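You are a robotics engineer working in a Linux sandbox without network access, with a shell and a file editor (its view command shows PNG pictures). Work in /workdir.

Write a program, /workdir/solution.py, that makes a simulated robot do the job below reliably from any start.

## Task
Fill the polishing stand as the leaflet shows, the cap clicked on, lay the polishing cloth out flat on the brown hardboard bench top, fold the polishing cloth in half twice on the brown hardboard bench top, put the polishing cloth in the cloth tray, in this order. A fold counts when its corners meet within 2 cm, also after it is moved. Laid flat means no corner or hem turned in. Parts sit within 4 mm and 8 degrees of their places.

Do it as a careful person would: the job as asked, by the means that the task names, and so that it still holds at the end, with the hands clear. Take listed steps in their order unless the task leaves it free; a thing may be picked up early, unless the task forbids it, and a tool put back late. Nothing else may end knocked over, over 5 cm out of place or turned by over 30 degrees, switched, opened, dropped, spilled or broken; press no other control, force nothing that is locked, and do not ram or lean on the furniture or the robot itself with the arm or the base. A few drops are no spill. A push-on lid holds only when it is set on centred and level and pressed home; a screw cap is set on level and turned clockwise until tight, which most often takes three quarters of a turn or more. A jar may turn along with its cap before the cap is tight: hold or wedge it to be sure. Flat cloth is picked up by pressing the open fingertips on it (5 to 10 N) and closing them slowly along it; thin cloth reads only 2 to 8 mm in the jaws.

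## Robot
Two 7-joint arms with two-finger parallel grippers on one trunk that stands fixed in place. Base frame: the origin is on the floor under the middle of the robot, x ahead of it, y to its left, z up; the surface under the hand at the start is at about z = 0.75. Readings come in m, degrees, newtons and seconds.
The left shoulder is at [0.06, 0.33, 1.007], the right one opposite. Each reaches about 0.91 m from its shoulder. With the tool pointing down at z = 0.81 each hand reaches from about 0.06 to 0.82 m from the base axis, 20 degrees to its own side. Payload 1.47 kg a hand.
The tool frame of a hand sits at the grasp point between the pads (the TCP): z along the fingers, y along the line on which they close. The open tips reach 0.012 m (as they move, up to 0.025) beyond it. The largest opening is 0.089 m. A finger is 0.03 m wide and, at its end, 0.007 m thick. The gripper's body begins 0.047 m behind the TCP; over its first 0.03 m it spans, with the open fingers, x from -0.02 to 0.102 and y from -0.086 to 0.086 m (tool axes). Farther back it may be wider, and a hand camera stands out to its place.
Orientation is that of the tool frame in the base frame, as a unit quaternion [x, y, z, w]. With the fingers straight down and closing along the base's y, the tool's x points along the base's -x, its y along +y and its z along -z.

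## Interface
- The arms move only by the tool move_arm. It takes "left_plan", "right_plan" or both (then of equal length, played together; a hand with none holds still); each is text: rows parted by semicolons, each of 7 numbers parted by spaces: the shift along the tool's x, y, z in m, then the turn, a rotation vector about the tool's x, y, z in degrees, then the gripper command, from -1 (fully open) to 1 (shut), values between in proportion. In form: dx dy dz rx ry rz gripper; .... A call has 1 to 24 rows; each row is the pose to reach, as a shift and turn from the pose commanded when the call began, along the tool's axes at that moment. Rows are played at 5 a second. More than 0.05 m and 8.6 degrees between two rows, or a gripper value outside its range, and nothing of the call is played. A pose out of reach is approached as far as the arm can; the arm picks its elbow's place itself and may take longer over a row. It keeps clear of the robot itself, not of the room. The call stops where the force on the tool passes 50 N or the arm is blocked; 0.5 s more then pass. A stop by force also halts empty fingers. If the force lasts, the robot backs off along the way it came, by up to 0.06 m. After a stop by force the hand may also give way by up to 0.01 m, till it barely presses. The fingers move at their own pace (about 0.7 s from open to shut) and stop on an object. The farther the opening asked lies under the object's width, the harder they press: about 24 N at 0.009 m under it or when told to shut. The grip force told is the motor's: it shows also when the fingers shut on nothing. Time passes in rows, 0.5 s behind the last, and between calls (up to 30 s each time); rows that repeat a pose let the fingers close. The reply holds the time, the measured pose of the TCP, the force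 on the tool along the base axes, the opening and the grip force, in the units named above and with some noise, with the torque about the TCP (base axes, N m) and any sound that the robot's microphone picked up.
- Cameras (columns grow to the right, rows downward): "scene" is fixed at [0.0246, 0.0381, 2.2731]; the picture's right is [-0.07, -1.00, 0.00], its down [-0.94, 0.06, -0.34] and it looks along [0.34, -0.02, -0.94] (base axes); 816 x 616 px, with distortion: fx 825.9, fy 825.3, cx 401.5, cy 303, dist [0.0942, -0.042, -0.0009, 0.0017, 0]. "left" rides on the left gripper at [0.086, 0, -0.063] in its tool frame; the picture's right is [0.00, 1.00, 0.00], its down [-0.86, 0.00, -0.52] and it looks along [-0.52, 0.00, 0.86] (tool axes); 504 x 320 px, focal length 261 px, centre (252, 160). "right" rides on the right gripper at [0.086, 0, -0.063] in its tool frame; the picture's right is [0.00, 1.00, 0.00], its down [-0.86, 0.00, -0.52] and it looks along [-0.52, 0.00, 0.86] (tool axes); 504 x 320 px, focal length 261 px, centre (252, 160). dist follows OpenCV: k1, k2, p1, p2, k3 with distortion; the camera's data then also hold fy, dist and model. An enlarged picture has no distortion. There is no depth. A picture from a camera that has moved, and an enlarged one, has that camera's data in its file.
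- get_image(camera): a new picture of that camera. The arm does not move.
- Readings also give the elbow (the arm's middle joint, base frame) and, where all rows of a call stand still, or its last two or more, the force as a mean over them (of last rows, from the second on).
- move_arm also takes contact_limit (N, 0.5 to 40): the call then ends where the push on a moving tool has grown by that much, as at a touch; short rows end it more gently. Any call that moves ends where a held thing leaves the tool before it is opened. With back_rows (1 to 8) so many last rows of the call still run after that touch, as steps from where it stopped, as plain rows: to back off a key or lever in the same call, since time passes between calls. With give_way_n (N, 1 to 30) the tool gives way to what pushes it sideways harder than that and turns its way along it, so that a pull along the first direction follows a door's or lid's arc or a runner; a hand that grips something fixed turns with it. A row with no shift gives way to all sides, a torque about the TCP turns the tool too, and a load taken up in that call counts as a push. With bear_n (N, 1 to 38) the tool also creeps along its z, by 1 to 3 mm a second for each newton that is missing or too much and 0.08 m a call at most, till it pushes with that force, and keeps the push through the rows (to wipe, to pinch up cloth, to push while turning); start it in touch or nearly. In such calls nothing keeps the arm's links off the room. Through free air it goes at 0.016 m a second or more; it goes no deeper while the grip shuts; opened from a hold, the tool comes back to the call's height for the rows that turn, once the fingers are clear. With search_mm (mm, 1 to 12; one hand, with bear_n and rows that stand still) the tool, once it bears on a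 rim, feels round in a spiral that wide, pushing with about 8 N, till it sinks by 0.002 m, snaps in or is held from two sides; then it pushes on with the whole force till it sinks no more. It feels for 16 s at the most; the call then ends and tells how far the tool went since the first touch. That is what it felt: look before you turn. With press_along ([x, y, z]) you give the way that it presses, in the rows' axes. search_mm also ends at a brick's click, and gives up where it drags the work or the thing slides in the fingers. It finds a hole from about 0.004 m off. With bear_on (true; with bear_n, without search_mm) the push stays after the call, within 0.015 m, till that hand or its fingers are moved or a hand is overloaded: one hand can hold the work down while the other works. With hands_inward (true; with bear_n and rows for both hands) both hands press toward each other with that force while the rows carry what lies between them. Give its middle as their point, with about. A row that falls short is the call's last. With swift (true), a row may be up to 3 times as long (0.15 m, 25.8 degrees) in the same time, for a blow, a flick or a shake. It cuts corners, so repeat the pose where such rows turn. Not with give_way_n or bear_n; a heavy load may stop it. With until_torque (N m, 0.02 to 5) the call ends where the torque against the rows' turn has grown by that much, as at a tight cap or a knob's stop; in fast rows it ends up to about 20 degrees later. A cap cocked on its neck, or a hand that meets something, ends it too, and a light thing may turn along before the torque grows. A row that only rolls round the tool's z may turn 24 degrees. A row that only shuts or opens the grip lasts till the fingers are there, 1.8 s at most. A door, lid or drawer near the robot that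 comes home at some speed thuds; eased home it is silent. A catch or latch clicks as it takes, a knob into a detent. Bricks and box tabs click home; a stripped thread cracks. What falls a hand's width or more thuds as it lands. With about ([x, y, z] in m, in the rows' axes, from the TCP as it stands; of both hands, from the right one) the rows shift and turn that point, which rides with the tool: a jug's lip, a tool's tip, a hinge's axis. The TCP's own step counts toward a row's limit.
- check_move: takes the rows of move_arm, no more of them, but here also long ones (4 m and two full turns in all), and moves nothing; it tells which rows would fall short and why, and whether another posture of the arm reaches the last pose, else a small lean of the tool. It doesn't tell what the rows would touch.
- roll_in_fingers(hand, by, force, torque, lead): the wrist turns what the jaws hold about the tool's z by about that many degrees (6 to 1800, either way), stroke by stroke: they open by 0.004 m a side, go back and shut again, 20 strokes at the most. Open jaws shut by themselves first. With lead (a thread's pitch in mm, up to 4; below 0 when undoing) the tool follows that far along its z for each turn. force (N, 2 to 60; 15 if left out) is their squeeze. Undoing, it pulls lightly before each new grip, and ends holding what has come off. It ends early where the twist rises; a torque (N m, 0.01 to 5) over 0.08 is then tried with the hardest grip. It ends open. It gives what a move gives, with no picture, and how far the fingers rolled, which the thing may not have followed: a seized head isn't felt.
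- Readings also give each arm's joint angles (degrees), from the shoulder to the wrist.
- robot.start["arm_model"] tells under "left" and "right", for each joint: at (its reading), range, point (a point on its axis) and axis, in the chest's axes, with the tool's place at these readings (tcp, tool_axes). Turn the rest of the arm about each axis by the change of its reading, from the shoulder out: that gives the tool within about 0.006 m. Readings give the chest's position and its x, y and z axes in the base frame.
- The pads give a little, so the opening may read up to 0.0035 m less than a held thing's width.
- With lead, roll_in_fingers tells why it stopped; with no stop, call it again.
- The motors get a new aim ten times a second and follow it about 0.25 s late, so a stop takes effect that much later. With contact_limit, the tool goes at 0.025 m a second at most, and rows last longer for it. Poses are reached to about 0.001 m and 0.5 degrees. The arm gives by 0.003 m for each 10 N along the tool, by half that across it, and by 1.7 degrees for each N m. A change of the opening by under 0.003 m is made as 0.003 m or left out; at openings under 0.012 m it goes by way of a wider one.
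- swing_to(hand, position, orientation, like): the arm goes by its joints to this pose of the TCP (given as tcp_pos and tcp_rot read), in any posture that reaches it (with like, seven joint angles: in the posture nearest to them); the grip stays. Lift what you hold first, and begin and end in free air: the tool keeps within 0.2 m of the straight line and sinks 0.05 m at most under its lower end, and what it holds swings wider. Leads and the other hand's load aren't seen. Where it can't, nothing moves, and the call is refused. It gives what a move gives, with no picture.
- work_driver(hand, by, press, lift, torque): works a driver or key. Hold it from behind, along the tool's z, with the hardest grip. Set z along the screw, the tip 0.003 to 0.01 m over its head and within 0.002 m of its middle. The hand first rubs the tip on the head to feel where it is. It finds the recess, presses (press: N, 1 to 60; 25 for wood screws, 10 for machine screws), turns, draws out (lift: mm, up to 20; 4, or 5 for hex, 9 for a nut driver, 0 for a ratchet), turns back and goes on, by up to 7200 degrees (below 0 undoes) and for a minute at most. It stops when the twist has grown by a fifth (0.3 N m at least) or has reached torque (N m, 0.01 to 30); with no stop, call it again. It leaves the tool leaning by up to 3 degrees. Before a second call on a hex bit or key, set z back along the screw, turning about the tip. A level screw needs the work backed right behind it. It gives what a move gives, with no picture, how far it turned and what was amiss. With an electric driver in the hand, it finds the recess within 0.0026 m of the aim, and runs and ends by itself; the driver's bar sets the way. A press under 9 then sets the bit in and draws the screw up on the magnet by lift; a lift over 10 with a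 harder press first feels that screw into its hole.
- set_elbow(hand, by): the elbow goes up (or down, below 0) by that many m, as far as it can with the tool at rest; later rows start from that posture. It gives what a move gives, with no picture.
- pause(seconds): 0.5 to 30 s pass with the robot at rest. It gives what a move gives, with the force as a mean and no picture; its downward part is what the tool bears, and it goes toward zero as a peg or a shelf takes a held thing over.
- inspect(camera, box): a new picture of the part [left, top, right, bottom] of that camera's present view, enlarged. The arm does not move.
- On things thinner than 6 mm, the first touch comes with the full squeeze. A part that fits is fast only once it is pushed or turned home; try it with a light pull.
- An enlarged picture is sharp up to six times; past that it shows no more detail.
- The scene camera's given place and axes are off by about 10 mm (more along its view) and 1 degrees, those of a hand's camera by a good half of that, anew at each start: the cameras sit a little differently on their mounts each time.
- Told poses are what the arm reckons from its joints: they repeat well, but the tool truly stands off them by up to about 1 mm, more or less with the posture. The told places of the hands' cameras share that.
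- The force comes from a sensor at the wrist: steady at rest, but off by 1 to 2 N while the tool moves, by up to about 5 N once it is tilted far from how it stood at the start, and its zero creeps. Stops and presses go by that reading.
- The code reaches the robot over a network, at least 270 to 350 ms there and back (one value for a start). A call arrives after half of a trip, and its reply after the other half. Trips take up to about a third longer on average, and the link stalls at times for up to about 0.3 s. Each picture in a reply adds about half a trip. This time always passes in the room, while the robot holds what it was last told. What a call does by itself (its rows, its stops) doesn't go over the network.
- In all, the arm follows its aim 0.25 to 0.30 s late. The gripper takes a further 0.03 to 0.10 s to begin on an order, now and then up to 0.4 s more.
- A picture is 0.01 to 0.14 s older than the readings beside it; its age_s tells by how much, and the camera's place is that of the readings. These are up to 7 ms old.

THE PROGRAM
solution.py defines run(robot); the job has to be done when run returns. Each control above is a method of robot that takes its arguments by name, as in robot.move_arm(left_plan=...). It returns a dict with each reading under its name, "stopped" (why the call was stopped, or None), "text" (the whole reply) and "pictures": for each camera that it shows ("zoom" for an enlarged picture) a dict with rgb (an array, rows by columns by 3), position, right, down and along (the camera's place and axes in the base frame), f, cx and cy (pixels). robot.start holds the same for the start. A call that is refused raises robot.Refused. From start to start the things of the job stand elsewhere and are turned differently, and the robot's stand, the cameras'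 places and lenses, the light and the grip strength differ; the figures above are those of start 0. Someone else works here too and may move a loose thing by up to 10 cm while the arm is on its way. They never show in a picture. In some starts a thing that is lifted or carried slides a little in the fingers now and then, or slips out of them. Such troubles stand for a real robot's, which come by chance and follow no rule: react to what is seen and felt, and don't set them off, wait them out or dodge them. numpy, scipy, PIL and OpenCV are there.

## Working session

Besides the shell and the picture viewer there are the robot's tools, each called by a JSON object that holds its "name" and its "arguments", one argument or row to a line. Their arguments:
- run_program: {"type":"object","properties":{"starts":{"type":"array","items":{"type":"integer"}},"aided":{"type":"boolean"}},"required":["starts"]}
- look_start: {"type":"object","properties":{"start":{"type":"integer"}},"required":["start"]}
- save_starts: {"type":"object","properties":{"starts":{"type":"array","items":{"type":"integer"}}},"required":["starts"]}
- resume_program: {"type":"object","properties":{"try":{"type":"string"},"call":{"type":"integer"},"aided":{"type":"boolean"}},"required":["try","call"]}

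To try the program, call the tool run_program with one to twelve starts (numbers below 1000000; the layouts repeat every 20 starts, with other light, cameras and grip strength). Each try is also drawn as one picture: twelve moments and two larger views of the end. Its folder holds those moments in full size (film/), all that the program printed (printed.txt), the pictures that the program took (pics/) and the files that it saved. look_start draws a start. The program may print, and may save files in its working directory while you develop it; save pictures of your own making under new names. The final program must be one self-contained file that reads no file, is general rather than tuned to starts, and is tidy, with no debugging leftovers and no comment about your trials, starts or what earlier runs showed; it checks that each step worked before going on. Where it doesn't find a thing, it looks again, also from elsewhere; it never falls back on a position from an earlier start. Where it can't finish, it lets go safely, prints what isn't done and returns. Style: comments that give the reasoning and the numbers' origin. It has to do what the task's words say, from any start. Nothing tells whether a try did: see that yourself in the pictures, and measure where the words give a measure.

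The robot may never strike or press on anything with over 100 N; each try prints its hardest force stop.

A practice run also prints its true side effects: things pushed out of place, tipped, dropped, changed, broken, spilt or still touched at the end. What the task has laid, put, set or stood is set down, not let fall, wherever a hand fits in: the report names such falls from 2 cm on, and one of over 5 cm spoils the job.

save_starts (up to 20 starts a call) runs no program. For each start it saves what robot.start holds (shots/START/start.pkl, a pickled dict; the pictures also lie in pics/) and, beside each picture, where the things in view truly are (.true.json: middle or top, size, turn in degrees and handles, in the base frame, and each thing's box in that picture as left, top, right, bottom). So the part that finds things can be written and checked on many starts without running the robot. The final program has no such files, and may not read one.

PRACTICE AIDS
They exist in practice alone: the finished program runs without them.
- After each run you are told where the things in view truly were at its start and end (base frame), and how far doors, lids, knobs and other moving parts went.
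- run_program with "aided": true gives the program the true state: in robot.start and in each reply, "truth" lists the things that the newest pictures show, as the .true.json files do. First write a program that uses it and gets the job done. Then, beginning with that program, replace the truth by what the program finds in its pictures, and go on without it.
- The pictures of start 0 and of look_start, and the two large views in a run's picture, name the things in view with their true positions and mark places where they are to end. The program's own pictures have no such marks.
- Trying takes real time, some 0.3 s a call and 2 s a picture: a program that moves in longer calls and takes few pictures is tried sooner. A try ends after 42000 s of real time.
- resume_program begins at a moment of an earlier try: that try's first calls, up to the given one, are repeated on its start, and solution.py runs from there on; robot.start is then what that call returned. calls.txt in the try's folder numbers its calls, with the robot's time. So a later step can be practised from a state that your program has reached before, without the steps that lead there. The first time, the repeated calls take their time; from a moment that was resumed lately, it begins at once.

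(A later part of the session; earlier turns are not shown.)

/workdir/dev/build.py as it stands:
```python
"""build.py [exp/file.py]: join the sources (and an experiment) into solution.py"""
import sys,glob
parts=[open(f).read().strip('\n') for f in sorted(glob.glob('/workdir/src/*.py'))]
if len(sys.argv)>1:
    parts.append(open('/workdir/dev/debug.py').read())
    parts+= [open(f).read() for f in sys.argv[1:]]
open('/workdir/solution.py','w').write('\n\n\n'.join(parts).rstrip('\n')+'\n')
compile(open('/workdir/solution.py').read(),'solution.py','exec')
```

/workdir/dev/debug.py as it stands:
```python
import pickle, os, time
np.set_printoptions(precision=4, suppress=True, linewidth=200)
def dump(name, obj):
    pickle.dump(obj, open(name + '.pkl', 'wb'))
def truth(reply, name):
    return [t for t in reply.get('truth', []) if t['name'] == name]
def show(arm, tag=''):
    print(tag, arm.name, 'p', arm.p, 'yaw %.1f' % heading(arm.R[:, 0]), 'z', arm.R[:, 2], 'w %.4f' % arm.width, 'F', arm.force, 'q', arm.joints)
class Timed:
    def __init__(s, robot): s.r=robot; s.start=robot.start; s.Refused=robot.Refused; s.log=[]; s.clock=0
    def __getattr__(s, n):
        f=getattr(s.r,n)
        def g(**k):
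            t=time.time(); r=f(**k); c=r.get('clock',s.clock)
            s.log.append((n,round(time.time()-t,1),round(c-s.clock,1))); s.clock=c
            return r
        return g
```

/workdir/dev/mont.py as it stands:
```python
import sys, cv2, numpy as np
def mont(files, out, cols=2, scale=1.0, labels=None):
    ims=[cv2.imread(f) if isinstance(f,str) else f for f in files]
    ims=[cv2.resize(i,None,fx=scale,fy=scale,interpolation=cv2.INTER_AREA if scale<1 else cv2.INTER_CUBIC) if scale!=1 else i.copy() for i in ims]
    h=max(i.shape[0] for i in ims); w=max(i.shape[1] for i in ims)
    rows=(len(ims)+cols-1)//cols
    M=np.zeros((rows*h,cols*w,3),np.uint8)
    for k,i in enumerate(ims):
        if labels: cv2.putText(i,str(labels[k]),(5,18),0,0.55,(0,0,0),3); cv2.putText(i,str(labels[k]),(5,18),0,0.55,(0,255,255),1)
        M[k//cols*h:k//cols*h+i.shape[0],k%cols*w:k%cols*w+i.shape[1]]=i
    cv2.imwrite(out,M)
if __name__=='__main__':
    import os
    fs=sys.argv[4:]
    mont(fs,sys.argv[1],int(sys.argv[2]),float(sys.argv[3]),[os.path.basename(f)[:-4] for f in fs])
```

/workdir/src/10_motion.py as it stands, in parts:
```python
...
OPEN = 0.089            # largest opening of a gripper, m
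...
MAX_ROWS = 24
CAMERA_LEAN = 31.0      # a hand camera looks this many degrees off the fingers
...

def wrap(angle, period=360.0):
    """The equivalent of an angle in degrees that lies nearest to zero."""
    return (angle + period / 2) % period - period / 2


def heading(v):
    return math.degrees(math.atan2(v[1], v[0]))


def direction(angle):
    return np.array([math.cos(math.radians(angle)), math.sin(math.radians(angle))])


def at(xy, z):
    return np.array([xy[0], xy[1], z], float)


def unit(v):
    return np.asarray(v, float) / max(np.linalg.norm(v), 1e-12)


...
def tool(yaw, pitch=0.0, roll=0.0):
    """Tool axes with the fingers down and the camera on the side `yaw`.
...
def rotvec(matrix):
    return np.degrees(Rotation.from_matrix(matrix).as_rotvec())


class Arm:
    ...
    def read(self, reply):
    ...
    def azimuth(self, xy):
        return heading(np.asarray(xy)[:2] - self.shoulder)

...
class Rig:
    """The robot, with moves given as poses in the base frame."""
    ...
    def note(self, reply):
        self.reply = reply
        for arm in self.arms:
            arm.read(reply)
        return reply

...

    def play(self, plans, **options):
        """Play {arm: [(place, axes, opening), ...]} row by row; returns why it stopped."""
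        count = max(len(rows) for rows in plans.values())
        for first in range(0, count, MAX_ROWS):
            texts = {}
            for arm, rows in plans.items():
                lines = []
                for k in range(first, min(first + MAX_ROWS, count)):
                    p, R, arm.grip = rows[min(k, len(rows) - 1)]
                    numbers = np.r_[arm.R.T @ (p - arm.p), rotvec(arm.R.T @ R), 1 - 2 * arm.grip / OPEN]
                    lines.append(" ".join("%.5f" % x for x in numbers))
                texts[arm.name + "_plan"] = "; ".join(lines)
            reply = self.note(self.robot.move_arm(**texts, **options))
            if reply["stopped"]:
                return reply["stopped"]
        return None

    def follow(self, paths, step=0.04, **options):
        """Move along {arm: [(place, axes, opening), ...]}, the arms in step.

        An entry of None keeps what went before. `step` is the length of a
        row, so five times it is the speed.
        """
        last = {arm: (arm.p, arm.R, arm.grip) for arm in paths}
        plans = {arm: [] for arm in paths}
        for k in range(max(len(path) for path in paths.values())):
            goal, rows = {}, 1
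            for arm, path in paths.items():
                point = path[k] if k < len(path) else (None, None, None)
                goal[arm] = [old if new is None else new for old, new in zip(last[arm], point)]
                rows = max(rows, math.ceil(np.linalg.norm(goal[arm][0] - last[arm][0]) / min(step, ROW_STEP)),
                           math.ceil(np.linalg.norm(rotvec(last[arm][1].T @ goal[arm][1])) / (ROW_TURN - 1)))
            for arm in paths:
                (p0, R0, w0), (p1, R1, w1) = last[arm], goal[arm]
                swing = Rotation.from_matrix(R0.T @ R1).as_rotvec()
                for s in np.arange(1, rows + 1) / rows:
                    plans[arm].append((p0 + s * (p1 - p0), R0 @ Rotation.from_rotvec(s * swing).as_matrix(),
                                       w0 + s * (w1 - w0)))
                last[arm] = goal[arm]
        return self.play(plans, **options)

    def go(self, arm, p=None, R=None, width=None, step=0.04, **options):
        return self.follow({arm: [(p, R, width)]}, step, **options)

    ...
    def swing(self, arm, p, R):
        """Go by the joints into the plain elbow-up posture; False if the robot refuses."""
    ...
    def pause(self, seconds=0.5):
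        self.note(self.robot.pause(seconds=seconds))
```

{"name": "run_program", "arguments": {
  "starts": [13,18,1,4],
  "aided": true
}}

```text
start 13: the program ran to its end; ended at 29 s after 13 calls; force stops 0; side effects: polish cloth is still touched; picture: runs/005_start13/film.png
truly, at the start (base frame, m): compound bar middle [0.438, 0.307, 0.78], turned -90.0 degrees; compound bar middle [0.347, 0.317, 0.78], turned 100.0 degrees; compound bar middle [0.322, 0.478, 0.78], turned 45.0 degrees; compound bar middle [0.292, 0.403, 0.78], turned -77.0 degrees; felt wheel middle [0.413, 0.559, 0.76], turned -140.0 degrees; felt wheel middle [0.359, 0.641, 0.76], turned 60.0 degrees; felt wheel middle [0.368, 0.38, 0.76], turned 15.0 degrees; felt wheel middle [0.281, 0.314, 0.76], turned 156.0 degrees; alloy polish middle [0.41, 0.486, 0.795], turned -91.0 degrees; polish cap middle [0.366, 0.22, 0.758], turned -41.0 degrees; polishing cloth middle [0.433, 0.028, 0.766], its own corners [[0.536, 0.059, 0.751], [0.513, -0.034, 0.751], [0.443, -0.087, 0.751], [0.288, 0.041, 0.751]], 34% lying open; brown hardboard bench top top [0.6, 0.06, 0.75], turned -90.0 degrees; polish tray top [0.465, -0.278, 0.754], turned -63.0 degrees; polishing stand middle [0.535, 0.395, 0.769], turned -90.0 degrees; cloth tray middle [0.465, -0.278, 0.765], turned -63.0 degrees
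truly, at the end (base frame, m): compound bar middle [0.438, 0.307, 0.78], turned -90.0 degrees; compound bar middle [0.347, 0.317, 0.78], turned 100.0 degrees; compound bar middle [0.322, 0.478, 0.78], turned 45.0 degrees; compound bar middle [0.292, 0.403, 0.78], turned -77.0 degrees; felt wheel middle [0.413, 0.559, 0.76], turned -140.0 degrees; felt wheel middle [0.359, 0.641, 0.76], turned 60.0 degrees; felt wheel middle [0.368, 0.38, 0.76], turned 15.0 degrees; felt wheel middle [0.281, 0.314, 0.76], turned 156.0 degrees; alloy polish middle [0.41, 0.486, 0.795], turned -91.0 degrees; polish cap middle [0.366, 0.22, 0.758], turned -41.0 degrees; polishing cloth middle [0.449, 0.036, 1.059], its own corners [[0.455, 0.037, 0.943], [0.485, 0.064, 0.888], [0.4, 0.03, 1.0], [0.384, 0.035, 1.148]], 15% lying open; brown hardboard bench top top [0.6, 0.06, 0.75], turned -90.0 degrees; polish tray top [0.465, -0.278, 0.754], turned -63.0 degrees; polishing stand middle [0.535, 0.395, 0.769], turned -90.0 degrees; leaflet middle [0.776, 0.363, 0.883], turned -107.0 degrees
(0.06, 0.04, 7, 0)
{'name': 'polishing cloth', 'centre': [0.433, 0.028, 0.766], 'corners': [[0.549, -0.003, 0.765], [0.489, 0.103, 0.771], [0.285, 0.038, 0.752], [0.425, -0.093, 0.754]], 'top_z': 0.803, 'own_corners': [[0.536, 0.059, 0.751], [0.513, -0.034, 0.751], [0.443, -0.087, 0.751], [0.288, 0.041, 0.751]], 'lies_open': 0.34}
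stopped in row 4 (right hand): the force on the tool changed by as much as was asked; the commanded pose now lies on the row's line, as far along as the tool got
touch 0.7530 right p [0.3278 0.0378 0.7738] yaw -5.3 z [-0.002   0.0001 -1.    ] w 0.0597 F [-0.2  0.1  1.5] q [ 39.2  17.3  14.4 131.8  -7.9  31.7  64.9]
None
borne right p [0.3279 0.0381 0.7733] yaw -5.3 z [ 0.0001  0.002  -1.    ] w 0.0600 F [-1.3 -0.2  6.7] q [ 39.2  17.4  14.3 131.8  -8.   31.6  65. ]
None
shut right p [0.3285 0.0391 0.778 ] yaw -5.4 z [ 0.0002  0.004  -1.    ] w 0.0029 F [-0.3 -0.5  7.6] q [ 39.   16.7  14.6 131.7  -7.5  32.   64.7]
 right p [0.3276 0.0373 0.834 ] yaw -5.5 z [-0.0038  0.0042 -1.    ] w 0.0029 F [ 0.   0.2 -0.2] q [ 37.6   8.9  16.3 130.5  -3.3  41.   61.7]
 right p [0.4336 0.029  1.22  ] yaw -5.5 z [-0.0059  0.0023 -1.    ] w 0.0029 F [-0.2  0.1 -0.2] q [ 35.8  23.   14.2  43.4  -5.7 114.2  52.1]
 left p [0.433  0.4082 1.0497] yaw 89.7 z [-0.0014 -0.8552 -0.5182] w 0.0887 F [0.1 0.  0.4] q [-37.9   3.3  -1.6 111.7  43.3 106.1  46.4]
[{'name': 'polishing cloth', 'centre': [0.449, 0.036, 1.059], 'corners': [[0.519, 0.032, 0.937], [0.45, 0.097, 0.915], [0.352, 0.049, 0.977], [0.517, -0.032, 0.998]], 'top_z': 1.211, 'own_corners': [[0.455, 0.037, 0.943], [0.484, 0.064, 0.888], [0.4, 0.03, 1.0], [0.384, 0.035, 1.148]], 'lies_open': 0.15}]
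[('swing_to', 4.6, 3.0), ('swing_to', 7.2, 4.9), ('move_arm', 4.7, 1.8), ('move_arm', 8.1, 1.7), ('move_arm', 9.0, 1.4), ('get_image', 3.2, 0.0), ('move_arm', 43.7, 6.1), ('get_image', 3.4, 0.0), ('move_arm', 13.3, 2.0), ('get_image', 2.1, 0.0), ('move_arm', 23.7, 4.1), ('move_arm', 26.7, 3.8), ('get_image', 2.8, 0.0)]

start 18: the program crashed; ended at 12 s after 4 calls; force stops 0; side effects: none; picture: runs/005_start18/film.png
truly, at the start (base frame, m): compound bar middle [0.443, 0.394, 0.78], turned 17.0 degrees; compound bar middle [0.586, 0.325, 0.78], turned -77.0 degrees; compound bar middle [0.474, 0.611, 0.78], turned -174.0 degrees; compound bar middle [0.512, 0.411, 0.78], turned 166.0 degrees; felt wheel middle [0.442, 0.526, 0.76], turned 58.0 degrees; felt wheel middle [0.499, 0.347, 0.76], turned 169.0 degrees; felt wheel middle [0.424, 0.323, 0.76], turned -26.0 degrees; felt wheel middle [0.603, 0.251, 0.76], turned 153.0 degrees; alloy polish middle [0.66, 0.639, 0.795], turned -6.0 degrees; polish cap middle [0.41, 0.228, 0.758], turned 149.0 degrees; polishing cloth middle [0.672, 0.131, 0.772], its own corners [[0.751, 0.197, 0.751], [0.739, 0.067, 0.751], [0.703, 0.014, 0.751], [0.519, 0.185, 0.751]], 34% lying open; brown hardboard bench top top [0.75, 0.11, 0.75], turned -90.0 degrees; polish tray top [0.574, -0.254, 0.754], turned -95.0 degrees; polishing stand middle [0.685, 0.445, 0.769], turned -90.0 degrees; cloth tray middle [0.574, -0.254, 0.765], turned -95.0 degrees
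truly, at the end (base frame, m): compound bar middle [0.443, 0.394, 0.78], turned 17.0 degrees; compound bar middle [0.586, 0.325, 0.78], turned -77.0 degrees; compound bar middle [0.474, 0.611, 0.78], turned -174.0 degrees; compound bar middle [0.512, 0.411, 0.78], turned 166.0 degrees; felt wheel middle [0.442, 0.526, 0.76], turned 58.0 degrees; felt wheel middle [0.499, 0.347, 0.76], turned 169.0 degrees; felt wheel middle [0.424, 0.323, 0.76], turned -26.0 degrees; felt wheel middle [0.603, 0.251, 0.76], turned 153.0 degrees; alloy polish middle [0.66, 0.639, 0.795], turned -6.0 degrees; polish cap middle [0.41, 0.228, 0.758], turned 149.0 degrees; polishing cloth middle [0.672, 0.131, 0.772], its own corners [[0.751, 0.197, 0.751], [0.739, 0.067, 0.751], [0.703, 0.014, 0.751], [0.519, 0.185, 0.751]], 34% lying open; brown hardboard bench top top [0.75, 0.11, 0.75], turned -90.0 degrees; polish tray top [0.574, -0.254, 0.754], turned -95.0 degrees; cloth tray middle [0.574, -0.254, 0.765], turned -95.0 degrees
(0.04, 0.03, 8, 0)
{'name': 'polishing cloth', 'centre': [0.672, 0.131, 0.772], 'corners': [[0.751, 0.056, 0.76], [0.74, 0.207, 0.763], [0.519, 0.185, 0.751], [0.572, 0.068, 0.751]], 'top_z': 0.825, 'own_corners': [[0.751, 0.197, 0.751], [0.739, 0.067, 0.751], [0.703, 0.014, 0.751], [0.519, 0.185, 0.751]], 'lies_open': 0.34}
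Traceback (most recent call last):
  File "solution.py", line 240, in run
    print(rig.go(R,at(q,0.75+tip(w)-0.005),step=0.004,contact_limit=3)); show(R,'touch %.4f'%(R.p[2]-tip(w)))
          ~~~~~~^^^^^^^^^^^^^^^^^^^^^^^^^^^^^^^^^^^^^^^^^^^^^^^^^^^^^^
  File "solution.py", line 183, in go
    return self.follow({arm: [(p, R, width)]}, step, **options)
           ~~~~~~~~~~~^^^^^^^^^^^^^^^^^^^^^^^^^^^^^^^^^^^^^^^^^
  File "solution.py", line 180, in follow
    return self.play(plans, **options)
           ~~~~~~~~~^^^^^^^^^^^^^^^^^^
  File "solution.py", line 153, in play
    reply = self.note(self.robot.move_arm(**texts, **options))
                      ~~~~~~~~~~~~~~~~~~~^^^^^^^^^^^^^^^^^^^^
  File "solution.py", line 220, in g
    t=time.time(); r=f(**k); c=r.get('clock',s.clock)
                     ~^^^^^
Refused: row 1 steps farther than a row can; nothing moved

start 1: the program ran to its end; ended at 34 s after 13 calls; force stops 0; side effects: polish cloth is still touched; picture: runs/005_start1/film.png
truly, at the start (base frame, m): compound bar middle [0.376, 0.166, 0.78], turned -146.0 degrees; compound bar middle [0.352, 0.261, 0.78], turned -15.0 degrees; compound bar middle [0.415, 0.364, 0.78], turned 7.0 degrees; compound bar middle [0.334, 0.339, 0.78], turned -82.0 degrees; felt wheel middle [0.334, 0.4, 0.76], turned 29.0 degrees; felt wheel middle [0.576, 0.568, 0.76], turned -122.0 degrees; felt wheel middle [0.481, 0.323, 0.76], turned -30.0 degrees; felt wheel middle [0.473, 0.439, 0.76], turned 69.0 degrees; alloy polish middle [0.477, 0.153, 0.795], turned 115.0 degrees; polish cap middle [0.325, 0.131, 0.758], turned 166.0 degrees; polishing cloth middle [0.536, 0.006, 0.769], its own corners [[0.611, 0.093, 0.751], [0.608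, -0.05, 0.751], [0.563, -0.114, 0.751], [0.379, 0.035, 0.751]], 36% lying open; brown hardboard bench top top [0.65, 0.01, 0.75], turned -90.0 degrees; polish tray top [0.428, -0.293, 0.754], turned -99.0 degrees; polishing stand middle [0.585, 0.345, 0.769], turned -90.0 degrees; cloth tray middle [0.428, -0.293, 0.765], turned -99.0 degrees; leaflet middle [0.845, 0.301, 0.883], turned -96.0 degrees
truly, at the end (base frame, m): compound bar middle [0.376, 0.166, 0.78], turned -146.0 degrees; compound bar middle [0.352, 0.261, 0.78], turned -15.0 degrees; compound bar middle [0.415, 0.364, 0.78], turned 7.0 degrees; compound bar middle [0.334, 0.339, 0.78], turned -82.0 degrees; felt wheel middle [0.334, 0.4, 0.76], turned 29.0 degrees; felt wheel middle [0.576, 0.568, 0.76], turned -122.0 degrees; felt wheel middle [0.481, 0.323, 0.76], turned -30.0 degrees; felt wheel middle [0.473, 0.439, 0.76], turned 69.0 degrees; alloy polish middle [0.477, 0.153, 0.795], turned 115.0 degrees; polish cap middle [0.325, 0.131, 0.758], turned 166.0 degrees; polishing cloth middle [0.524, 0.017, 0.957], its own corners [[0.425, 0.039, 0.926], [0.587, 0.031, 0.757], [0.534, -0.082, 0.879], [0.516, 0.002, 1.134]], 15% lying open; brown hardboard bench top top [0.65, 0.01, 0.75], turned -90.0 degrees; polish tray top [0.428, -0.293, 0.754], turned -99.0 degrees; polishing stand middle [0.585, 0.345, 0.769], turned -90.0 degrees; leaflet middle [0.845, 0.301, 0.883], turned -96.0 degrees
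(0.05, 0.035, 8, 90)
{'name': 'polishing cloth', 'centre': [0.536, 0.006, 0.769], 'corners': [[0.623, -0.06, 0.751], [0.611, 0.093, 0.751], [0.379, 0.035, 0.751], [0.475, -0.093, 0.753]], 'top_z': 0.817, 'own_corners': [[0.611, 0.093, 0.751], [0.608, -0.05, 0.751], [0.563, -0.114, 0.751], [0.379, 0.035, 0.751]], 'lies_open': 0.36}
stopped in row 4 (right hand): the force on the tool changed by as much as was asked; the commanded pose now lies on the row's line, as far along as the tool got
touch 0.7525 right p [0.4138 0.0289 0.7751] yaw 79.1 z [ 0.0015  0.0013 -1.    ] w 0.0505 F [-0.5 -0.1  1.3] q [ 46.2  23.4  -0.8 121.    0.5  35.4 -34.2]
None
borne right p [0.4141 0.029  0.7743] yaw 79.6 z [ 0.0044  0.001  -1.    ] w 0.0508 F [-0.8 -2.   7.3] q [ 46.2  23.6  -0.8 120.9   0.3  35.3 -34.4]
None
shut right p [0.4149 0.0302 0.7769] yaw 79.3 z [ 0.0015  0.0013 -1.    ] w 0.0067 F [1.  0.5 7.6] q [ 46.   23.5  -0.6 120.4   0.4  36.  -34.2]
 right p [0.4135 0.0286 0.8317] yaw 79.4 z [-0.0026  0.0031 -1.    ] w 0.0020 F [ 0.  -0.2  0. ] q [ 45.4  16.8  -0.1 119.5   0.3  43.8 -34.2]
 right p [0.5222 0.0086 1.1766] yaw 79.3 z [-0.0028  0.0003 -1.    ] w 0.0020 F [ 0.3 -0.2 -0.4] q [ 36.3  41.5  -0.9  19.9   0.8 118.7 -43.2]
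 left p [0.536  0.3857 1.0495] yaw 90.0 z [-0.0082 -0.8562 -0.5166] w 0.0887 F [-0.5  0.  -0.4] q [-32.2  17.    2.1  95.2  48.4 102.   54.9]
[{'name': 'polishing cloth', 'centre': [0.524, 0.016, 0.957], 'corners': [[0.585, 0.047, 0.822], [0.52, 0.114, 0.87], [0.433, 0.016, 0.925], [0.534, -0.087, 0.898]], 'top_z': 1.166, 'own_corners': [[0.433, 0.016, 0.925], [0.585, 0.038, 0.757], [0.541, -0.085, 0.881], [0.516, 0.002, 1.134]], 'lies_open': 0.15}]
[('swing_to', 4.9, 3.2), ('swing_to', 4.5, 3.1), ('move_arm', 5.4, 1.9), ('move_arm', 7.8, 1.7), ('move_arm', 7.7, 1.7), ('get_image', 3.2, 0.0), ('move_arm', 55.0, 10.5), ('get_image', 3.8, 0.0), ('move_arm', 12.0, 2.8), ('get_image', 3.0, 0.0), ('move_arm', 21.8, 4.2), ('move_arm', 24.4, 4.0), ('get_image', 3.4, 0.0)]

start 4: the program ran to its end; ended at 31 s after 13 calls; force stops 0; side effects: polish cloth is still touched; picture: runs/005_start4/film.png
truly, at the start (base frame, m): compound bar middle [0.535, 0.431, 0.78], turned 11.0 degrees; compound bar middle [0.511, 0.178, 0.78], turned 107.0 degrees; compound bar middle [0.482, 0.462, 0.78], turned 161.0 degrees; compound bar middle [0.547, 0.593, 0.78], turned 132.0 degrees; felt wheel middle [0.382, 0.402, 0.76], turned -179.0 degrees; felt wheel middle [0.622, 0.232, 0.76], turned 112.0 degrees; felt wheel middle [0.452, 0.255, 0.76], turned -80.0 degrees; felt wheel middle [0.378, 0.173, 0.76], turned 38.0 degrees; alloy polish middle [0.353, 0.624, 0.795], turned -27.0 degrees; polish cap middle [0.43, 0.508, 0.758], turned 141.0 degrees; polishing cloth middle [0.555, 0.031, 0.765], its own corners [[0.668, 0.053, 0.751], [0.664, -0.047, 0.751], [0.544, -0.092, 0.756], [0.413, 0.08, 0.751]], 38% lying open; brown hardboard bench top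 top [0.7, 0.06, 0.75], turned -90.0 degrees; polish tray top [0.619, -0.285, 0.754], turned -111.0 degrees; cloth tray middle [0.619, -0.285, 0.765], turned -111.0 degrees
truly, at the end (base frame, m): compound bar middle [0.535, 0.431, 0.78], turned 11.0 degrees; compound bar middle [0.511, 0.178, 0.78], turned 107.0 degrees; compound bar middle [0.482, 0.462, 0.78], turned 161.0 degrees; compound bar middle [0.547, 0.593, 0.78], turned 132.0 degrees; felt wheel middle [0.382, 0.402, 0.76], turned -179.0 degrees; felt wheel middle [0.622, 0.232, 0.76], turned 112.0 degrees; felt wheel middle [0.452, 0.255, 0.76], turned -80.0 degrees; felt wheel middle [0.378, 0.173, 0.76], turned 38.0 degrees; alloy polish middle [0.353, 0.624, 0.795], turned -27.0 degrees; polish cap middle [0.43, 0.508, 0.758], turned 141.0 degrees; polishing cloth middle [0.551, 0.029, 1.009], its own corners [[0.568, 0.092, 0.888], [0.562, -0.015, 0.844], [0.525, 0.016, 0.947], [0.495, 0.055, 1.059]], 16% lying open; brown hardboard bench top top [0.7, 0.06, 0.75], turned -90.0 degrees; polish tray top [0.619, -0.285, 0.754], turned -111.0 degrees; polishing stand middle [0.635, 0.395, 0.769], turned -90.0 degrees; leaflet middle [0.897, 0.402, 0.883], turned -83.0 degrees
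(0.07, 0.045, 6, 0)
{'name': 'polishing cloth', 'centre': [0.555, 0.031, 0.765], 'corners': [[0.664, -0.047, 0.751], [0.655, 0.083, 0.766], [0.407, 0.075, 0.751], [0.506, -0.083, 0.751]], 'top_z': 0.802, 'own_corners': [[0.668, 0.053, 0.751], [0.664, -0.047, 0.751], [0.544, -0.092, 0.756], [0.413, 0.08, 0.751]], 'lies_open': 0.38}
stopped in row 4 (right hand): the force on the tool changed by as much as was asked; the commanded pose now lies on the row's line, as far along as the tool got
touch 0.7523 right p [0.456  0.0652 0.7707] yaw -18.9 z [-0.0026 -0.0036 -1.    ] w 0.0699 F [-0.3  0.4  1.5] q [ 44.1  32.5   1.  106.6  -0.8  41.1  64.4]
None
borne right p [0.4558 0.0654 0.7702] yaw -19.0 z [ 0.0016 -0.0023 -1.    ] w 0.0703 F [ 0.1 -0.1  4.6] q [ 44.2  32.4   0.9 106.8  -0.9  40.8  64.6]
None
shut right p [0.4555 0.0662 0.7769] yaw -19.1 z [-0.0007 -0.0039 -1.    ] w 0.0032 F [-1.  -0.2  6.1] q [ 44.2  31.9   0.9 106.5  -0.8  41.9  64.8]
 right p [0.4547 0.0643 0.8325] yaw -19.1 z [-0.003  -0.0056 -1.    ] w 0.0027 F [-0.1  0.1 -0.5] q [ 44.   25.9   1.1 105.4  -0.8  49.1  64.6]
 right p [0.5346 0.0369 1.1424] yaw -19.1 z [ 0.0016 -0.0023 -1.    ] w 0.0027 F [ 0.1  0.4 -0.4] q [ 37.7  44.1   0.3  22.2  -0.4 113.7  56.8]
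 left p [0.555  0.4118 1.0499] yaw 90.0 z [ 0.     -0.8585 -0.5128] w 0.0888 F [-0.8  1.1 -0.3] q [-32.8  22.8   0.8  87.   48.6 104.6  55.6]
[{'name': 'polishing cloth', 'centre': [0.551, 0.029, 1.009], 'corners': [[0.642, 0.044, 0.917], [0.568, 0.092, 0.888], [0.454, 0.018, 0.979], [0.521, -0.05, 0.919]], 'top_z': 1.139, 'own_corners': [[0.568, 0.092, 0.888], [0.563, -0.015, 0.844], [0.525, 0.016, 0.947], [0.495, 0.054, 1.059]], 'lies_open': 0.16}]
[('swing_to', 5.4, 4.0), ('swing_to', 7.0, 5.1), ('move_arm', 5.0, 1.8), ('move_arm', 8.3, 1.8), ('move_arm', 9.4, 1.5), ('get_image', 4.1, 0.0), ('move_arm', 43.7, 6.0), ('get_image', 3.8, 0.0), ('move_arm', 13.0, 1.9), ('get_image', 2.6, 0.0), ('move_arm', 27.2, 3.8), ('move_arm', 36.5, 4.0), ('get_image', 5.4, 0.0)]
```

```bash
cd /workdir; D=$(ls -d runs/* | tail -4); for d in $D; do echo $d; cut -c1-600 $d/printed.txt | grep -v stopped; done; python3 dev/mont.py v/a.png 4 0.85 $(for d in $D; do ls $d/pics/*.png | grep -v 000_; done)
```

```text
runs/005_start1
(0.05, 0.035, 8, 90)
{'name': 'polishing cloth', 'centre': [0.536, 0.006, 0.769], 'corners': [[0.623, -0.06, 0.751], [0.611, 0.093, 0.751], [0.379, 0.035, 0.751], [0.475, -0.093, 0.753]], 'top_z': 0.817, 'own_corners': [[0.611, 0.093, 0.751], [0.608, -0.05, 0.751], [0.563, -0.114, 0.751], [0.379, 0.035, 0.751]], 'lies_open': 0.36}
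touch 0.7525 right p [0.4138 0.0289 0.7751] yaw 79.1 z [ 0.0015  0.0013 -1.    ] w 0.0505 F [-0.5 -0.1  1.3] q [ 46.2  23.4  -0.8 121.    0.5  35.4 -34.2]
None
borne right p [0.4141 0.029  0.7743] yaw 79.6 z [ 0.0044  0.001  -1.    ] w 0.0508 F [-0.8 -2.   7.3] q [ 46.2  23.6  -0.8 120.9   0.3  35.3 -34.4]
None
shut right p [0.4149 0.0302 0.7769] yaw 79.3 z [ 0.0015  0.0013 -1.    ] w 0.0067 F [1.  0.5 7.6] q [ 46.   23.5  -0.6 120.4   0.4  36.  -34.2]
 right p [0.4135 0.0286 0.8317] yaw 79.4 z [-0.0026  0.0031 -1.    ] w 0.0020 F [ 0.  -0.2  0. ] q [ 45.4  16.8  -0.1 119.5   0.3  43.8 -34.2]
 right p [0.5222 0.0086 1.1766] yaw 79.3 z [-0.0028  0.0003 -1.    ] w 0.0020 F [ 0.3 -0.2 -0.4] q [ 36.3  41.5  -0.9  19.9   0.8 118.7 -43.2]
 left p [0.536  0.3857 1.0495] yaw 90.0 z [-0.0082 -0.8562 -0.5166] w 0.0887 F [-0.5  0.  -0.4] q [-32.2  17.    2.1  95.2  48.4 102.   54.9]
[{'name': 'polishing cloth', 'centre': [0.524, 0.016, 0.957], 'corners': [[0.585, 0.047, 0.822], [0.52, 0.114, 0.87], [0.433, 0.016, 0.925], [0.534, -0.087, 0.898]], 'top_z': 1.166, 'own_corners': [[0.433, 0.016, 0.925], [0.585, 0.038, 0.757], [0.541, -0.085, 0.881], [0.516, 0.002, 1.134]], 'lies_open': 0.15}]
[('swing_to', 4.9, 3.2), ('swing_to', 4.5, 3.1), ('move_arm', 5.4, 1.9), ('move_arm', 7.8, 1.7), ('move_arm', 7.7, 1.7), ('get_image', 3.2, 0.0), ('move_arm', 55.0, 10.5), ('get_image', 3.8, 0.0), ('move_arm', 12.0, 2.8), ('get_image', 3.0, 0.0), ('move_arm', 21.8, 4.2), ('move_arm', 24.4, 4.0), ('get_image', 3.4, 0.0)]
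runs/005_start13
(0.06, 0.04, 7, 0)
{'name': 'polishing cloth', 'centre': [0.433, 0.028, 0.766], 'corners': [[0.549, -0.003, 0.765], [0.489, 0.103, 0.771], [0.285, 0.038, 0.752], [0.425, -0.093, 0.754]], 'top_z': 0.803, 'own_corners': [[0.536, 0.059, 0.751], [0.513, -0.034, 0.751], [0.443, -0.087, 0.751], [0.288, 0.041, 0.751]], 'lies_open': 0.34}
touch 0.7530 right p [0.3278 0.0378 0.7738] yaw -5.3 z [-0.002   0.0001 -1.    ] w 0.0597 F [-0.2  0.1  1.5] q [ 39.2  17.3  14.4 131.8  -7.9  31.7  64.9]
None
borne right p [0.3279 0.0381 0.7733] yaw -5.3 z [ 0.0001  0.002  -1.    ] w 0.0600 F [-1.3 -0.2  6.7] q [ 39.2  17.4  14.3 131.8  -8.   31.6  65. ]
None
shut right p [0.3285 0.0391 0.778 ] yaw -5.4 z [ 0.0002  0.004  -1.    ] w 0.0029 F [-0.3 -0.5  7.6] q [ 39.   16.7  14.6 131.7  -7.5  32.   64.7]
 right p [0.3276 0.0373 0.834 ] yaw -5.5 z [-0.0038  0.0042 -1.    ] w 0.0029 F [ 0.   0.2 -0.2] q [ 37.6   8.9  16.3 130.5  -3.3  41.   61.7]
 right p [0.4336 0.029  1.22  ] yaw -5.5 z [-0.0059  0.0023 -1.    ] w 0.0029 F [-0.2  0.1 -0.2] q [ 35.8  23.   14.2  43.4  -5.7 114.2  52.1]
 left p [0.433  0.4082 1.0497] yaw 89.7 z [-0.0014 -0.8552 -0.5182] w 0.0887 F [0.1 0.  0.4] q [-37.9   3.3  -1.6 111.7  43.3 106.1  46.4]
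[{'name': 'polishing cloth', 'centre': [0.449, 0.036, 1.059], 'corners': [[0.519, 0.032, 0.937], [0.45, 0.097, 0.915], [0.352, 0.049, 0.977], [0.517, -0.032, 0.998]], 'top_z': 1.211, 'own_corners': [[0.455, 0.037, 0.943], [0.484, 0.064, 0.888], [0.4, 0.03, 1.0], [0.384, 0.035, 1.148]], 'lies_open': 0.15}]
[('swing_to', 4.6, 3.0), ('swing_to', 7.2, 4.9), ('move_arm', 4.7, 1.8), ('move_arm', 8.1, 1.7), ('move_arm', 9.0, 1.4), ('get_image', 3.2, 0.0), ('move_arm', 43.7, 6.1), ('get_image', 3.4, 0.0), ('move_arm', 13.3, 2.0), ('get_image', 2.1, 0.0), ('move_arm', 23.7, 4.1), ('move_arm', 26.7, 3.8), ('get_image', 2.8, 0.0)]
runs/005_start18
(0.04, 0.03, 8, 0)
{'name': 'polishing cloth', 'centre': [0.672, 0.131, 0.772], 'corners': [[0.751, 0.056, 0.76], [0.74, 0.207, 0.763], [0.519, 0.185, 0.751], [0.572, 0.068, 0.751]], 'top_z': 0.825, 'own_corners': [[0.751, 0.197, 0.751], [0.739, 0.067, 0.751], [0.703, 0.014, 0.751], [0.519, 0.185, 0.751]], 'lies_open': 0.34}
Traceback (most recent call last):
  File "solution.py", line 240, in run
    print(rig.go(R,at(q,0.75+tip(w)-0.005),step=0.004,contact_limit=3)); show(R,'touch %.4f'%(R.p[2]-tip(w)))
          ~~~~~~^^^^^^^^^^^^^^^^^^^^^^^^^^^^^^^^^^^^^^^^^^^^^^^^^^^^^^
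  File "solution.py", line 183, in go
    return self.follow({arm: [(p, R, width)]}, step, **options)
           ~~~~~~~~~~~^^^^^^^^^^^^^^^^^^^^^^^^^^^^^^^^^^^^^^^^^
  File "solution.py", line 180, in follow
    return self.play(plans, **options)
           ~~~~~~~~~^^^^^^^^^^^^^^^^^^
  File "solution.py", line 153, in play
    reply = self.note(self.robot.move_arm(**texts, **options))
                      ~~~~~~~~~~~~~~~~~~~^^^^^^^^^^^^^^^^^^^^
  File "solution.py", line 220, in g
    t=time.time(); r=f(**k); c=r.get('clock',s.clock)
                     ~^^^^^
Refused: row 1 steps farther than a row can; nothing moved
runs/005_start4
(0.07, 0.045, 6, 0)
{'name': 'polishing cloth', 'centre': [0.555, 0.031, 0.765], 'corners': [[0.664, -0.047, 0.751], [0.655, 0.083, 0.766], [0.407, 0.075, 0.751], [0.506, -0.083, 0.751]], 'top_z': 0.802, 'own_corners': [[0.668, 0.053, 0.751], [0.664, -0.047, 0.751], [0.544, -0.092, 0.756], [0.413, 0.08, 0.751]], 'lies_open': 0.38}
touch 0.7523 right p [0.456  0.0652 0.7707] yaw -18.9 z [-0.0026 -0.0036 -1.    ] w 0.0699 F [-0.3  0.4  1.5] q [ 44.1  32.5   1.  106.6  -0.8  41.1  64.4]
None
borne right p [0.4558 0.0654 0.7702] yaw -19.0 z [ 0.0016 -0.0023 -1.    ] w 0.0703 F [ 0.1 -0.1  4.6] q [ 44.2  32.4   0.9 106.8  -0.9  40.8  64.6]
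None
shut right p [0.4555 0.0662 0.7769] yaw -19.1 z [-0.0007 -0.0039 -1.    ] w 0.0032 F [-1.  -0.2  6.1] q [ 44.2  31.9   0.9 106.5  -0.8  41.9  64.8]
 right p [0.4547 0.0643 0.8325] yaw -19.1 z [-0.003  -0.0056 -1.    ] w 0.0027 F [-0.1  0.1 -0.5] q [ 44.   25.9   1.1 105.4  -0.8  49.1  64.6]
 right p [0.5346 0.0369 1.1424] yaw -19.1 z [ 0.0016 -0.0023 -1.    ] w 0.0027 F [ 0.1  0.4 -0.4] q [ 37.7  44.1   0.3  22.2  -0.4 113.7  56.8]
 left p [0.555  0.4118 1.0499] yaw 90.0 z [ 0.     -0.8585 -0.5128] w 0.0888 F [-0.8  1.1 -0.3] q [-32.8  22.8   0.8  87.   48.6 104.6  55.6]
[{'name': 'polishing cloth', 'centre': [0.551, 0.029, 1.009], 'corners': [[0.642, 0.044, 0.917], [0.568, 0.092, 0.888], [0.454, 0.018, 0.979], [0.521, -0.05, 0.919]], 'top_z': 1.139, 'own_corners': [[0.568, 0.092, 0.888], [0.563, -0.015, 0.844], [0.525, 0.016, 0.947], [0.495, 0.054, 1.059]], 'lies_open': 0.16}]
[('swing_to', 5.4, 4.0), ('swing_to', 7.0, 5.1), ('move_arm', 5.0, 1.8), ('move_arm', 8.3, 1.8), ('move_arm', 9.4, 1.5), ('get_image', 4.1, 0.0), ('move_arm', 43.7, 6.0), ('get_image', 3.8, 0.0), ('move_arm', 13.0, 1.9), ('get_image', 2.6, 0.0), ('move_arm', 27.2, 3.8), ('move_arm', 36.5, 4.0), ('get_image', 5.4, 0.0)]
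```

View /workdir/v/a.png

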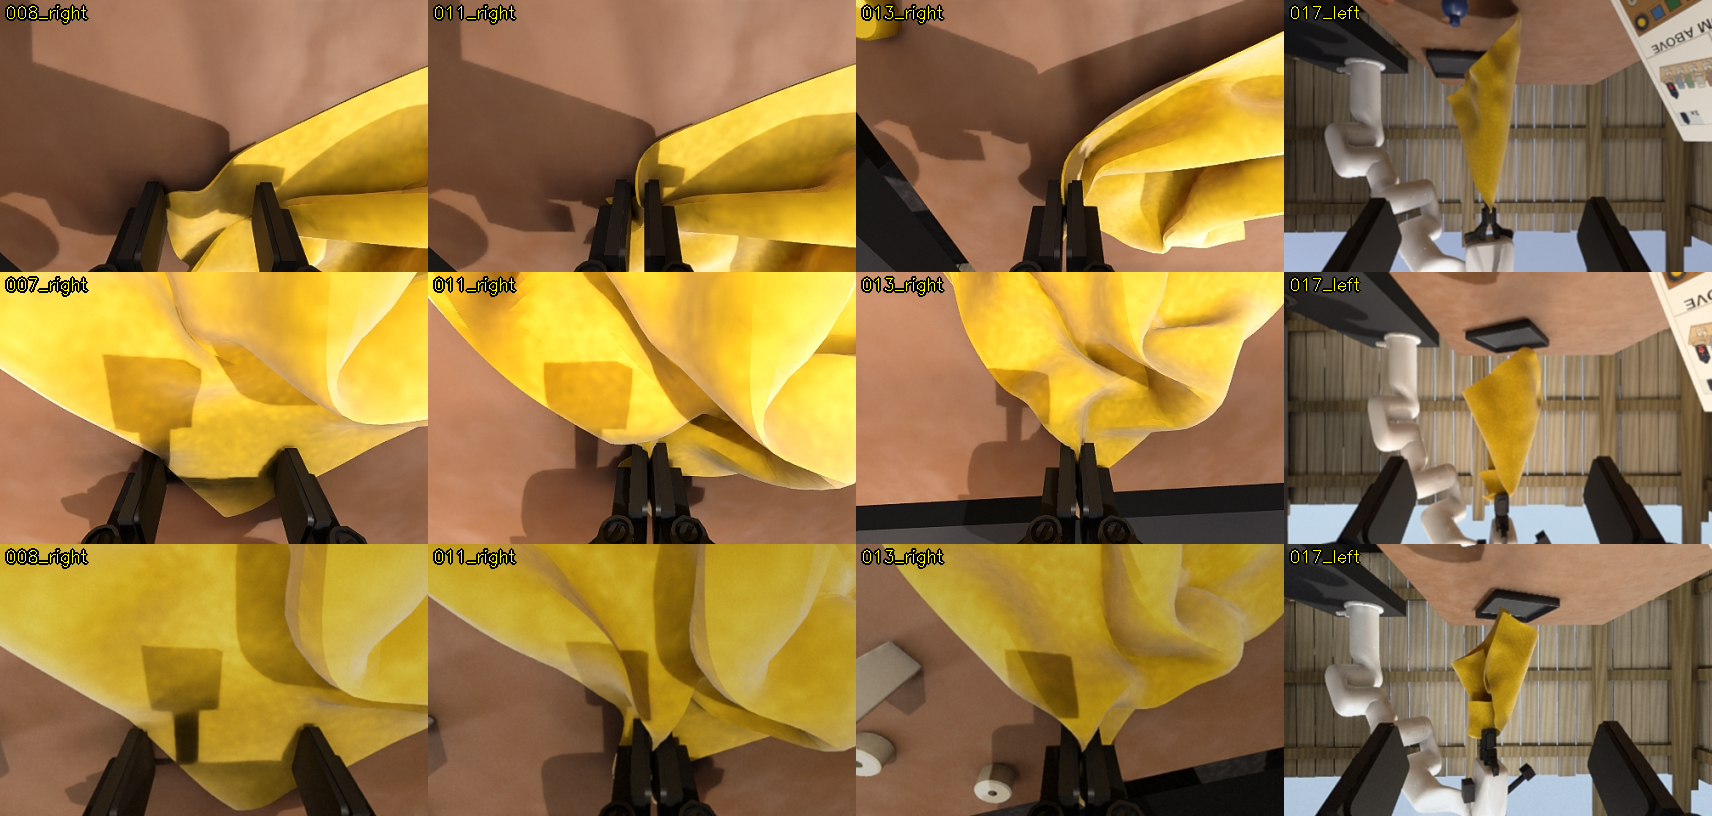

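```bash
cd /workdir; python3 - <<'E'
s=open('src/10_motion.py').read()
old=s[s.index('    def play(self'):s.index('    def follow(self')]
new='''    def play(self, plans, **options):
        """Play {arm: [(place, axes, opening), ...]} row by row; returns why it stopped."""
        count = max(len(rows) for rows in plans.values())
        for first in range(0, count, MAX_ROWS):
            texts = {}
            for arm, rows in plans.items():
                lines = []
                for k in range(first, min(first + MAX_ROWS, count)):
                    p, R, arm.grip = rows[min(k, len(rows) - 1)]
                    numbers = np.r_[arm.R.T @ (p - arm.p), rotvec(arm.R.T @ R), 1 - 2 * arm.grip / OPEN]
                    lines.append(" ".join("%.5f" % x for x in numbers))
                texts[arm.name + "_plan"] = "; ".join(lines)
            try:
                reply = self.note(self.robot.move_arm(**texts, **options))
            except self.robot.Refused as refusal:
                return "refused: %s" % refusal
            if reply["stopped"]:
                return reply["stopped"]
        return None

'''
s=s.replace(old,new)
s=s.replace('''def wrap(angle''','''def tip_reach(opening):
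    """How far the fingertips stand beyond the TCP.

    The fingers ride on 0.055 m links, which gives the 0.012 m (open) to
    0.025 m that the robot's description states.
    """
    return math.sqrt(0.055 ** 2 - (opening / 2 - 0.009) ** 2) - 0.030


def wrap(angle''')
open('src/10_motion.py','w').write(s)
E
cat > src/20_camera.py <<'E'
# ----------------------------------------------------------------------------
# Pictures
# ----------------------------------------------------------------------------


class View:
    """A picture with its camera.

    `mount` corrects the camera's told pose: a shift in m and a rotation
    vector in radians, both along the camera's own axes.
    """

    def __init__(self, picture, mount=np.zeros(6)):
        self.rgb = np.ascontiguousarray(picture["rgb"], np.uint8)
        self.f, self.centre = float(picture["f"]), np.array([picture["cx"], picture["cy"]], float)
        self.told_place = np.array(picture["position"], float)
        axes = np.array([picture["right"], picture["down"], picture["along"]], float).T
        self.told_axes = Rotation.from_matrix(axes).as_matrix()
        self.correct(mount)

    def correct(self, mount):
        self.place = self.told_place + self.told_axes @ mount[:3]
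        self.axes = self.told_axes @ Rotation.from_rotvec(mount[3:6]).as_matrix()

    def project(self, points):
        """Pixel indices of points; the told centre counts from the first pixel's corner."""
        local = (np.asarray(points, float) - self.place) @ self.axes
        return self.f * local[..., :2] / np.maximum(local[..., 2:], 1e-4) + self.centre - 0.5

    def rays(self, pixels):
        flat = (np.asarray(pixels, float) + 0.5 - self.centre) / self.f
        return np.concatenate([flat, np.ones_like(flat[..., :1])], -1) @ self.axes.T

    def on_plane(self, pixels, z):
        rays = self.rays(pixels)
        return self.place + rays * ((z - self.place[2]) / np.minimum(rays[..., 2:], -1e-3))

    def sees(self, points, margin=0):
        uv = self.project(points)
        rows, columns = self.rgb.shape[:2]
        return ((uv[..., 0] >= margin) & (uv[..., 0] <= columns - 1 - margin)
                & (uv[..., 1] >= margin) & (uv[..., 1] <= rows - 1 - margin))

    def sample(self, image, points):
        """Values of `image` where a 2-D array of points appears."""
        uv = self.project(points).astype(np.float32)
        return cv2.remap(image, uv[..., 0], uv[..., 1], cv2.INTER_LINEAR, borderMode=cv2.BORDER_CONSTANT)


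class Chart:
    """A raster on a level plane: rows run along the base's x, columns along y."""

    def __init__(self, low, high, cell):
        self.low, self.cell = np.array(low, float), cell
        self.shape = tuple(np.ceil((np.array(high) - self.low) / cell).astype(int) + 1)

    def points(self, z):
        i, j = np.indices(self.shape)
        return np.stack([self.low[0] + i * self.cell, self.low[1] + j * self.cell, np.full(self.shape, z)], -1)

    def place(self, pixels):
        """Base x, y of OpenCV's (column, row) pairs."""
        return self.low + np.asarray(pixels, float)[..., ::-1] * self.cell

    def pixel(self, xy):
        return ((np.asarray(xy, float)[..., :2] - self.low) / self.cell)[..., ::-1]

    def lookup(self, image, xy):
        index = self.pixel(xy)[..., ::-1]
        return ndimage.map_coordinates(image, np.moveaxis(index, -1, 0), order=1, mode="nearest")


def camera_pose(place, yaw, pitch=CAMERA_LEAN):
    """The tool pose that puts the hand's camera at `place`."""
    R = tool(yaw, pitch)
    return np.asarray(place, float) - R @ [0.086, 0.0, -0.063], R
E
cat >> dev/debug.py <<'E'
_log = open('log.txt', 'w')
def log(*a):
    print(*a, file=_log); _log.flush()
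def show(arm, tag=''):
    log(tag, arm.name, 'p', arm.p, 'yaw %.1f' % heading(arm.R[:, 0]), 'w %.4f' % arm.width, 'F', arm.force, 'q', arm.joints.round().astype(int))
def resume_start(robot):
    """a resumed program's start lacks the arm model"""
    if 'arm_model' not in robot.start:
        robot.start['arm_model'] = pickle.load(open('/workdir/shots/0/start.pkl', 'rb'))['arm_model']
        if 'left_tcp_pos' not in robot.start:
            robot.start.update(robot.pause(seconds=0.5))
def cloth_truth(robot, tag, camera='scene'):
    r = robot.get_image(camera=camera); c = truth(r, 'polishing cloth')
    if c: log(tag, 'own', c[0]['own_corners'], 'open', c[0]['lies_open'], 'top', c[0]['top_z'], {k:v for k,v in c[0].items() if k not in ('own_corners','lies_open','top_z','name','corners')})
    return (c[0] if c else None), r
E
cat > exp/lib1.py <<'E'
Z=0.75
def yellow(v):
    f=v.rgb.astype(np.float32)+4
    return ((f[...,1]-f[...,2])-0.5*(f[...,0]-f[...,1]))/f.sum(2)
def bisector(v,p):
    ch=Chart(p-0.05,p+0.05,0.001); P=ch.points(Z+0.002); m=v.sample(yellow(v),P)>0.1
    d=P[...,:2]-p; r=np.linalg.norm(d,axis=-1); m&=(r<0.04)
    return unit(d[m].mean(0))
def near_yaw(arm,xy,yaw,prefer):
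    return min((yaw,yaw+180),key=lambda a:abs(wrap(a-prefer)))
def pinch(rig,spots,F=7,rows=5):
    """spots {arm:(xy,yaw,w)}"""
    rig.follow({a:[(at(xy,max(a.p[2],0.87)),tool(yaw),w),(at(xy,Z+tip_reach(w)+0.014),None,None)] for a,(xy,yaw,w) in spots.items()})
    rig.play({a:[(at(xy,Z+tip_reach(w)+0.005),tool(yaw),w)]*2 for a,(xy,yaw,w) in spots.items()})
    s=rig.play({a:[(a.p,a.R,a.grip)]*5 for a in spots},bear_n=F)
    for a in spots: show(a,'borne %.4f %s'%(a.p[2]-tip_reach(a.width),s))
    s=rig.play({a:[(a.p,a.R,w) for w in np.linspace(a.grip,0,rows+1)[1:]] for a in spots},bear_n=F)
    for a in spots: show(a,'shut %s t=%s'%(s,rig.reply['clock']))
def top_view(rig,arm,xy,h=0.42,yaw=None):
    yaw=arm.azimuth(xy) if yaw is None else yaw
    p,R=camera_pose(at(xy+direction(yaw)*-0.04,Z+h),yaw)
    rig.follow({arm:[(at(arm.p,max(arm.p[2],0.9)),None,None),(p,R,OPEN)]})
E
cat > exp/e4.py <<'E'
def run(robot):
    rig=Rig(robot); L,R=rig.left,rig.right
    rot,w,inn={0.3576:(0,0.055,0.035),0.2696:(90,0.05,0.02),0.3817:(90,0.04,0.015)}[robot.start['left_tcp_pos'][0]]
    ty,tx={0.3576:(0.06,0.6),0.2696:(0.06,0.7),0.3817:(0.06,0.6)}[robot.start['left_tcp_pos'][0]]
    c=truth(robot.start,'polishing cloth')[0]; C=np.array(c['own_corners'])[:,:2]
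    rig.swing(L,np.array([0.35,0.35,1.05]),tool(30,0))
    p,Rm=camera_pose(at(np.array(c['centre'][:2])-0.02,Z+0.36),40); rig.swing(R,p,Rm)
    c,r=cloth_truth(robot,'start','right'); v=View(r['pictures']['right'])
    spots={}
    for a,k,pref in ((L,3,30),(R,2,-10)):
        b=bisector(v,C[k]); spots[a]=(C[k]+b*inn,near_yaw(a,C[k],heading(b)+rot,pref),w); log(a.name,b,spots[a])
    pinch(rig,spots)
    robot.get_image(camera='left'); robot.get_image(camera='right')
    cy=ty+0.0; x0=tx-0.37
    half=0.125
    yl,yr=(0+-45,45) if rot==0 else (45,-45)
    # lift and spread
    log(rig.follow({L:[(L.p+[0,0,0.08],None,None),(np.array([x0+0.3,cy+half-0.02,1.12]),tool(yl),None)],R:[(R.p+[0,0,0.08],None,None),(np.array([x0+0.3,cy-half+0.02,1.12]),tool(yr),None)]},0.03))
    show(L);show(R)
    for k in range(7):
        rig.follow({L:[(L.p+[0,0.008,0],None,None)],R:[(R.p-[0,0.008,0],None,None)]})
        log('gap %.3f'%(L.p[1]-R.p[1]),L.force,R.force,L.width,R.width)
        if R.force[1]-L.force[1]>3: break
    rig.follow({L:[(L.p-[0,0.004,0],None,None)],R:[(R.p+[0,0.004,0],None,None)]})
    cloth_truth(robot,'hanging')
    path=[(x0+0.36,1.10),(x0+0.30,1.03),(x0+0.07,0.80),(x0+0.04,0.781)]
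    log(rig.follow({a:[(np.array([x,a.p[1],z]),None,None) for x,z in path] for a in (L,R)},0.03)); show(L);show(R)
    cloth_truth(robot,'laid','left')
    rig.follow({a:[(None,None,0.04),(a.p+[0,0,0.1],None,None)] for a in (L,R)},0.03)
    rig.go(L,np.array([0.3,0.4,1.05]))
    top_view(rig,R,np.array([x0+0.17,cy]),0.42,30)
    cloth_truth(robot,'flat','right')
E
python3 dev/build.py exp/lib1.py exp/e4.py; cat > dev/res.sh <<'E'
#!/bin/bash
# res.sh cols scale : logs and montage of the newest batch
cd /workdir; n=$(ls runs | tail -1 | cut -d_ -f1); D=$(ls -d runs/${n}_*)
for d in $D; do echo "== $d $(tail -1 $d/calls.txt)"; cut -c1-${4:-220} $d/log.txt; done
python3 dev/mont.py v/a.png ${1:-3} ${2:-1} $(for d in $D; do ls $d/pics/*.png | grep -v 000_ | grep -E "${3:-.}"; done); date
E
chmod +x dev/res.sh
```

```text
(no output)
```

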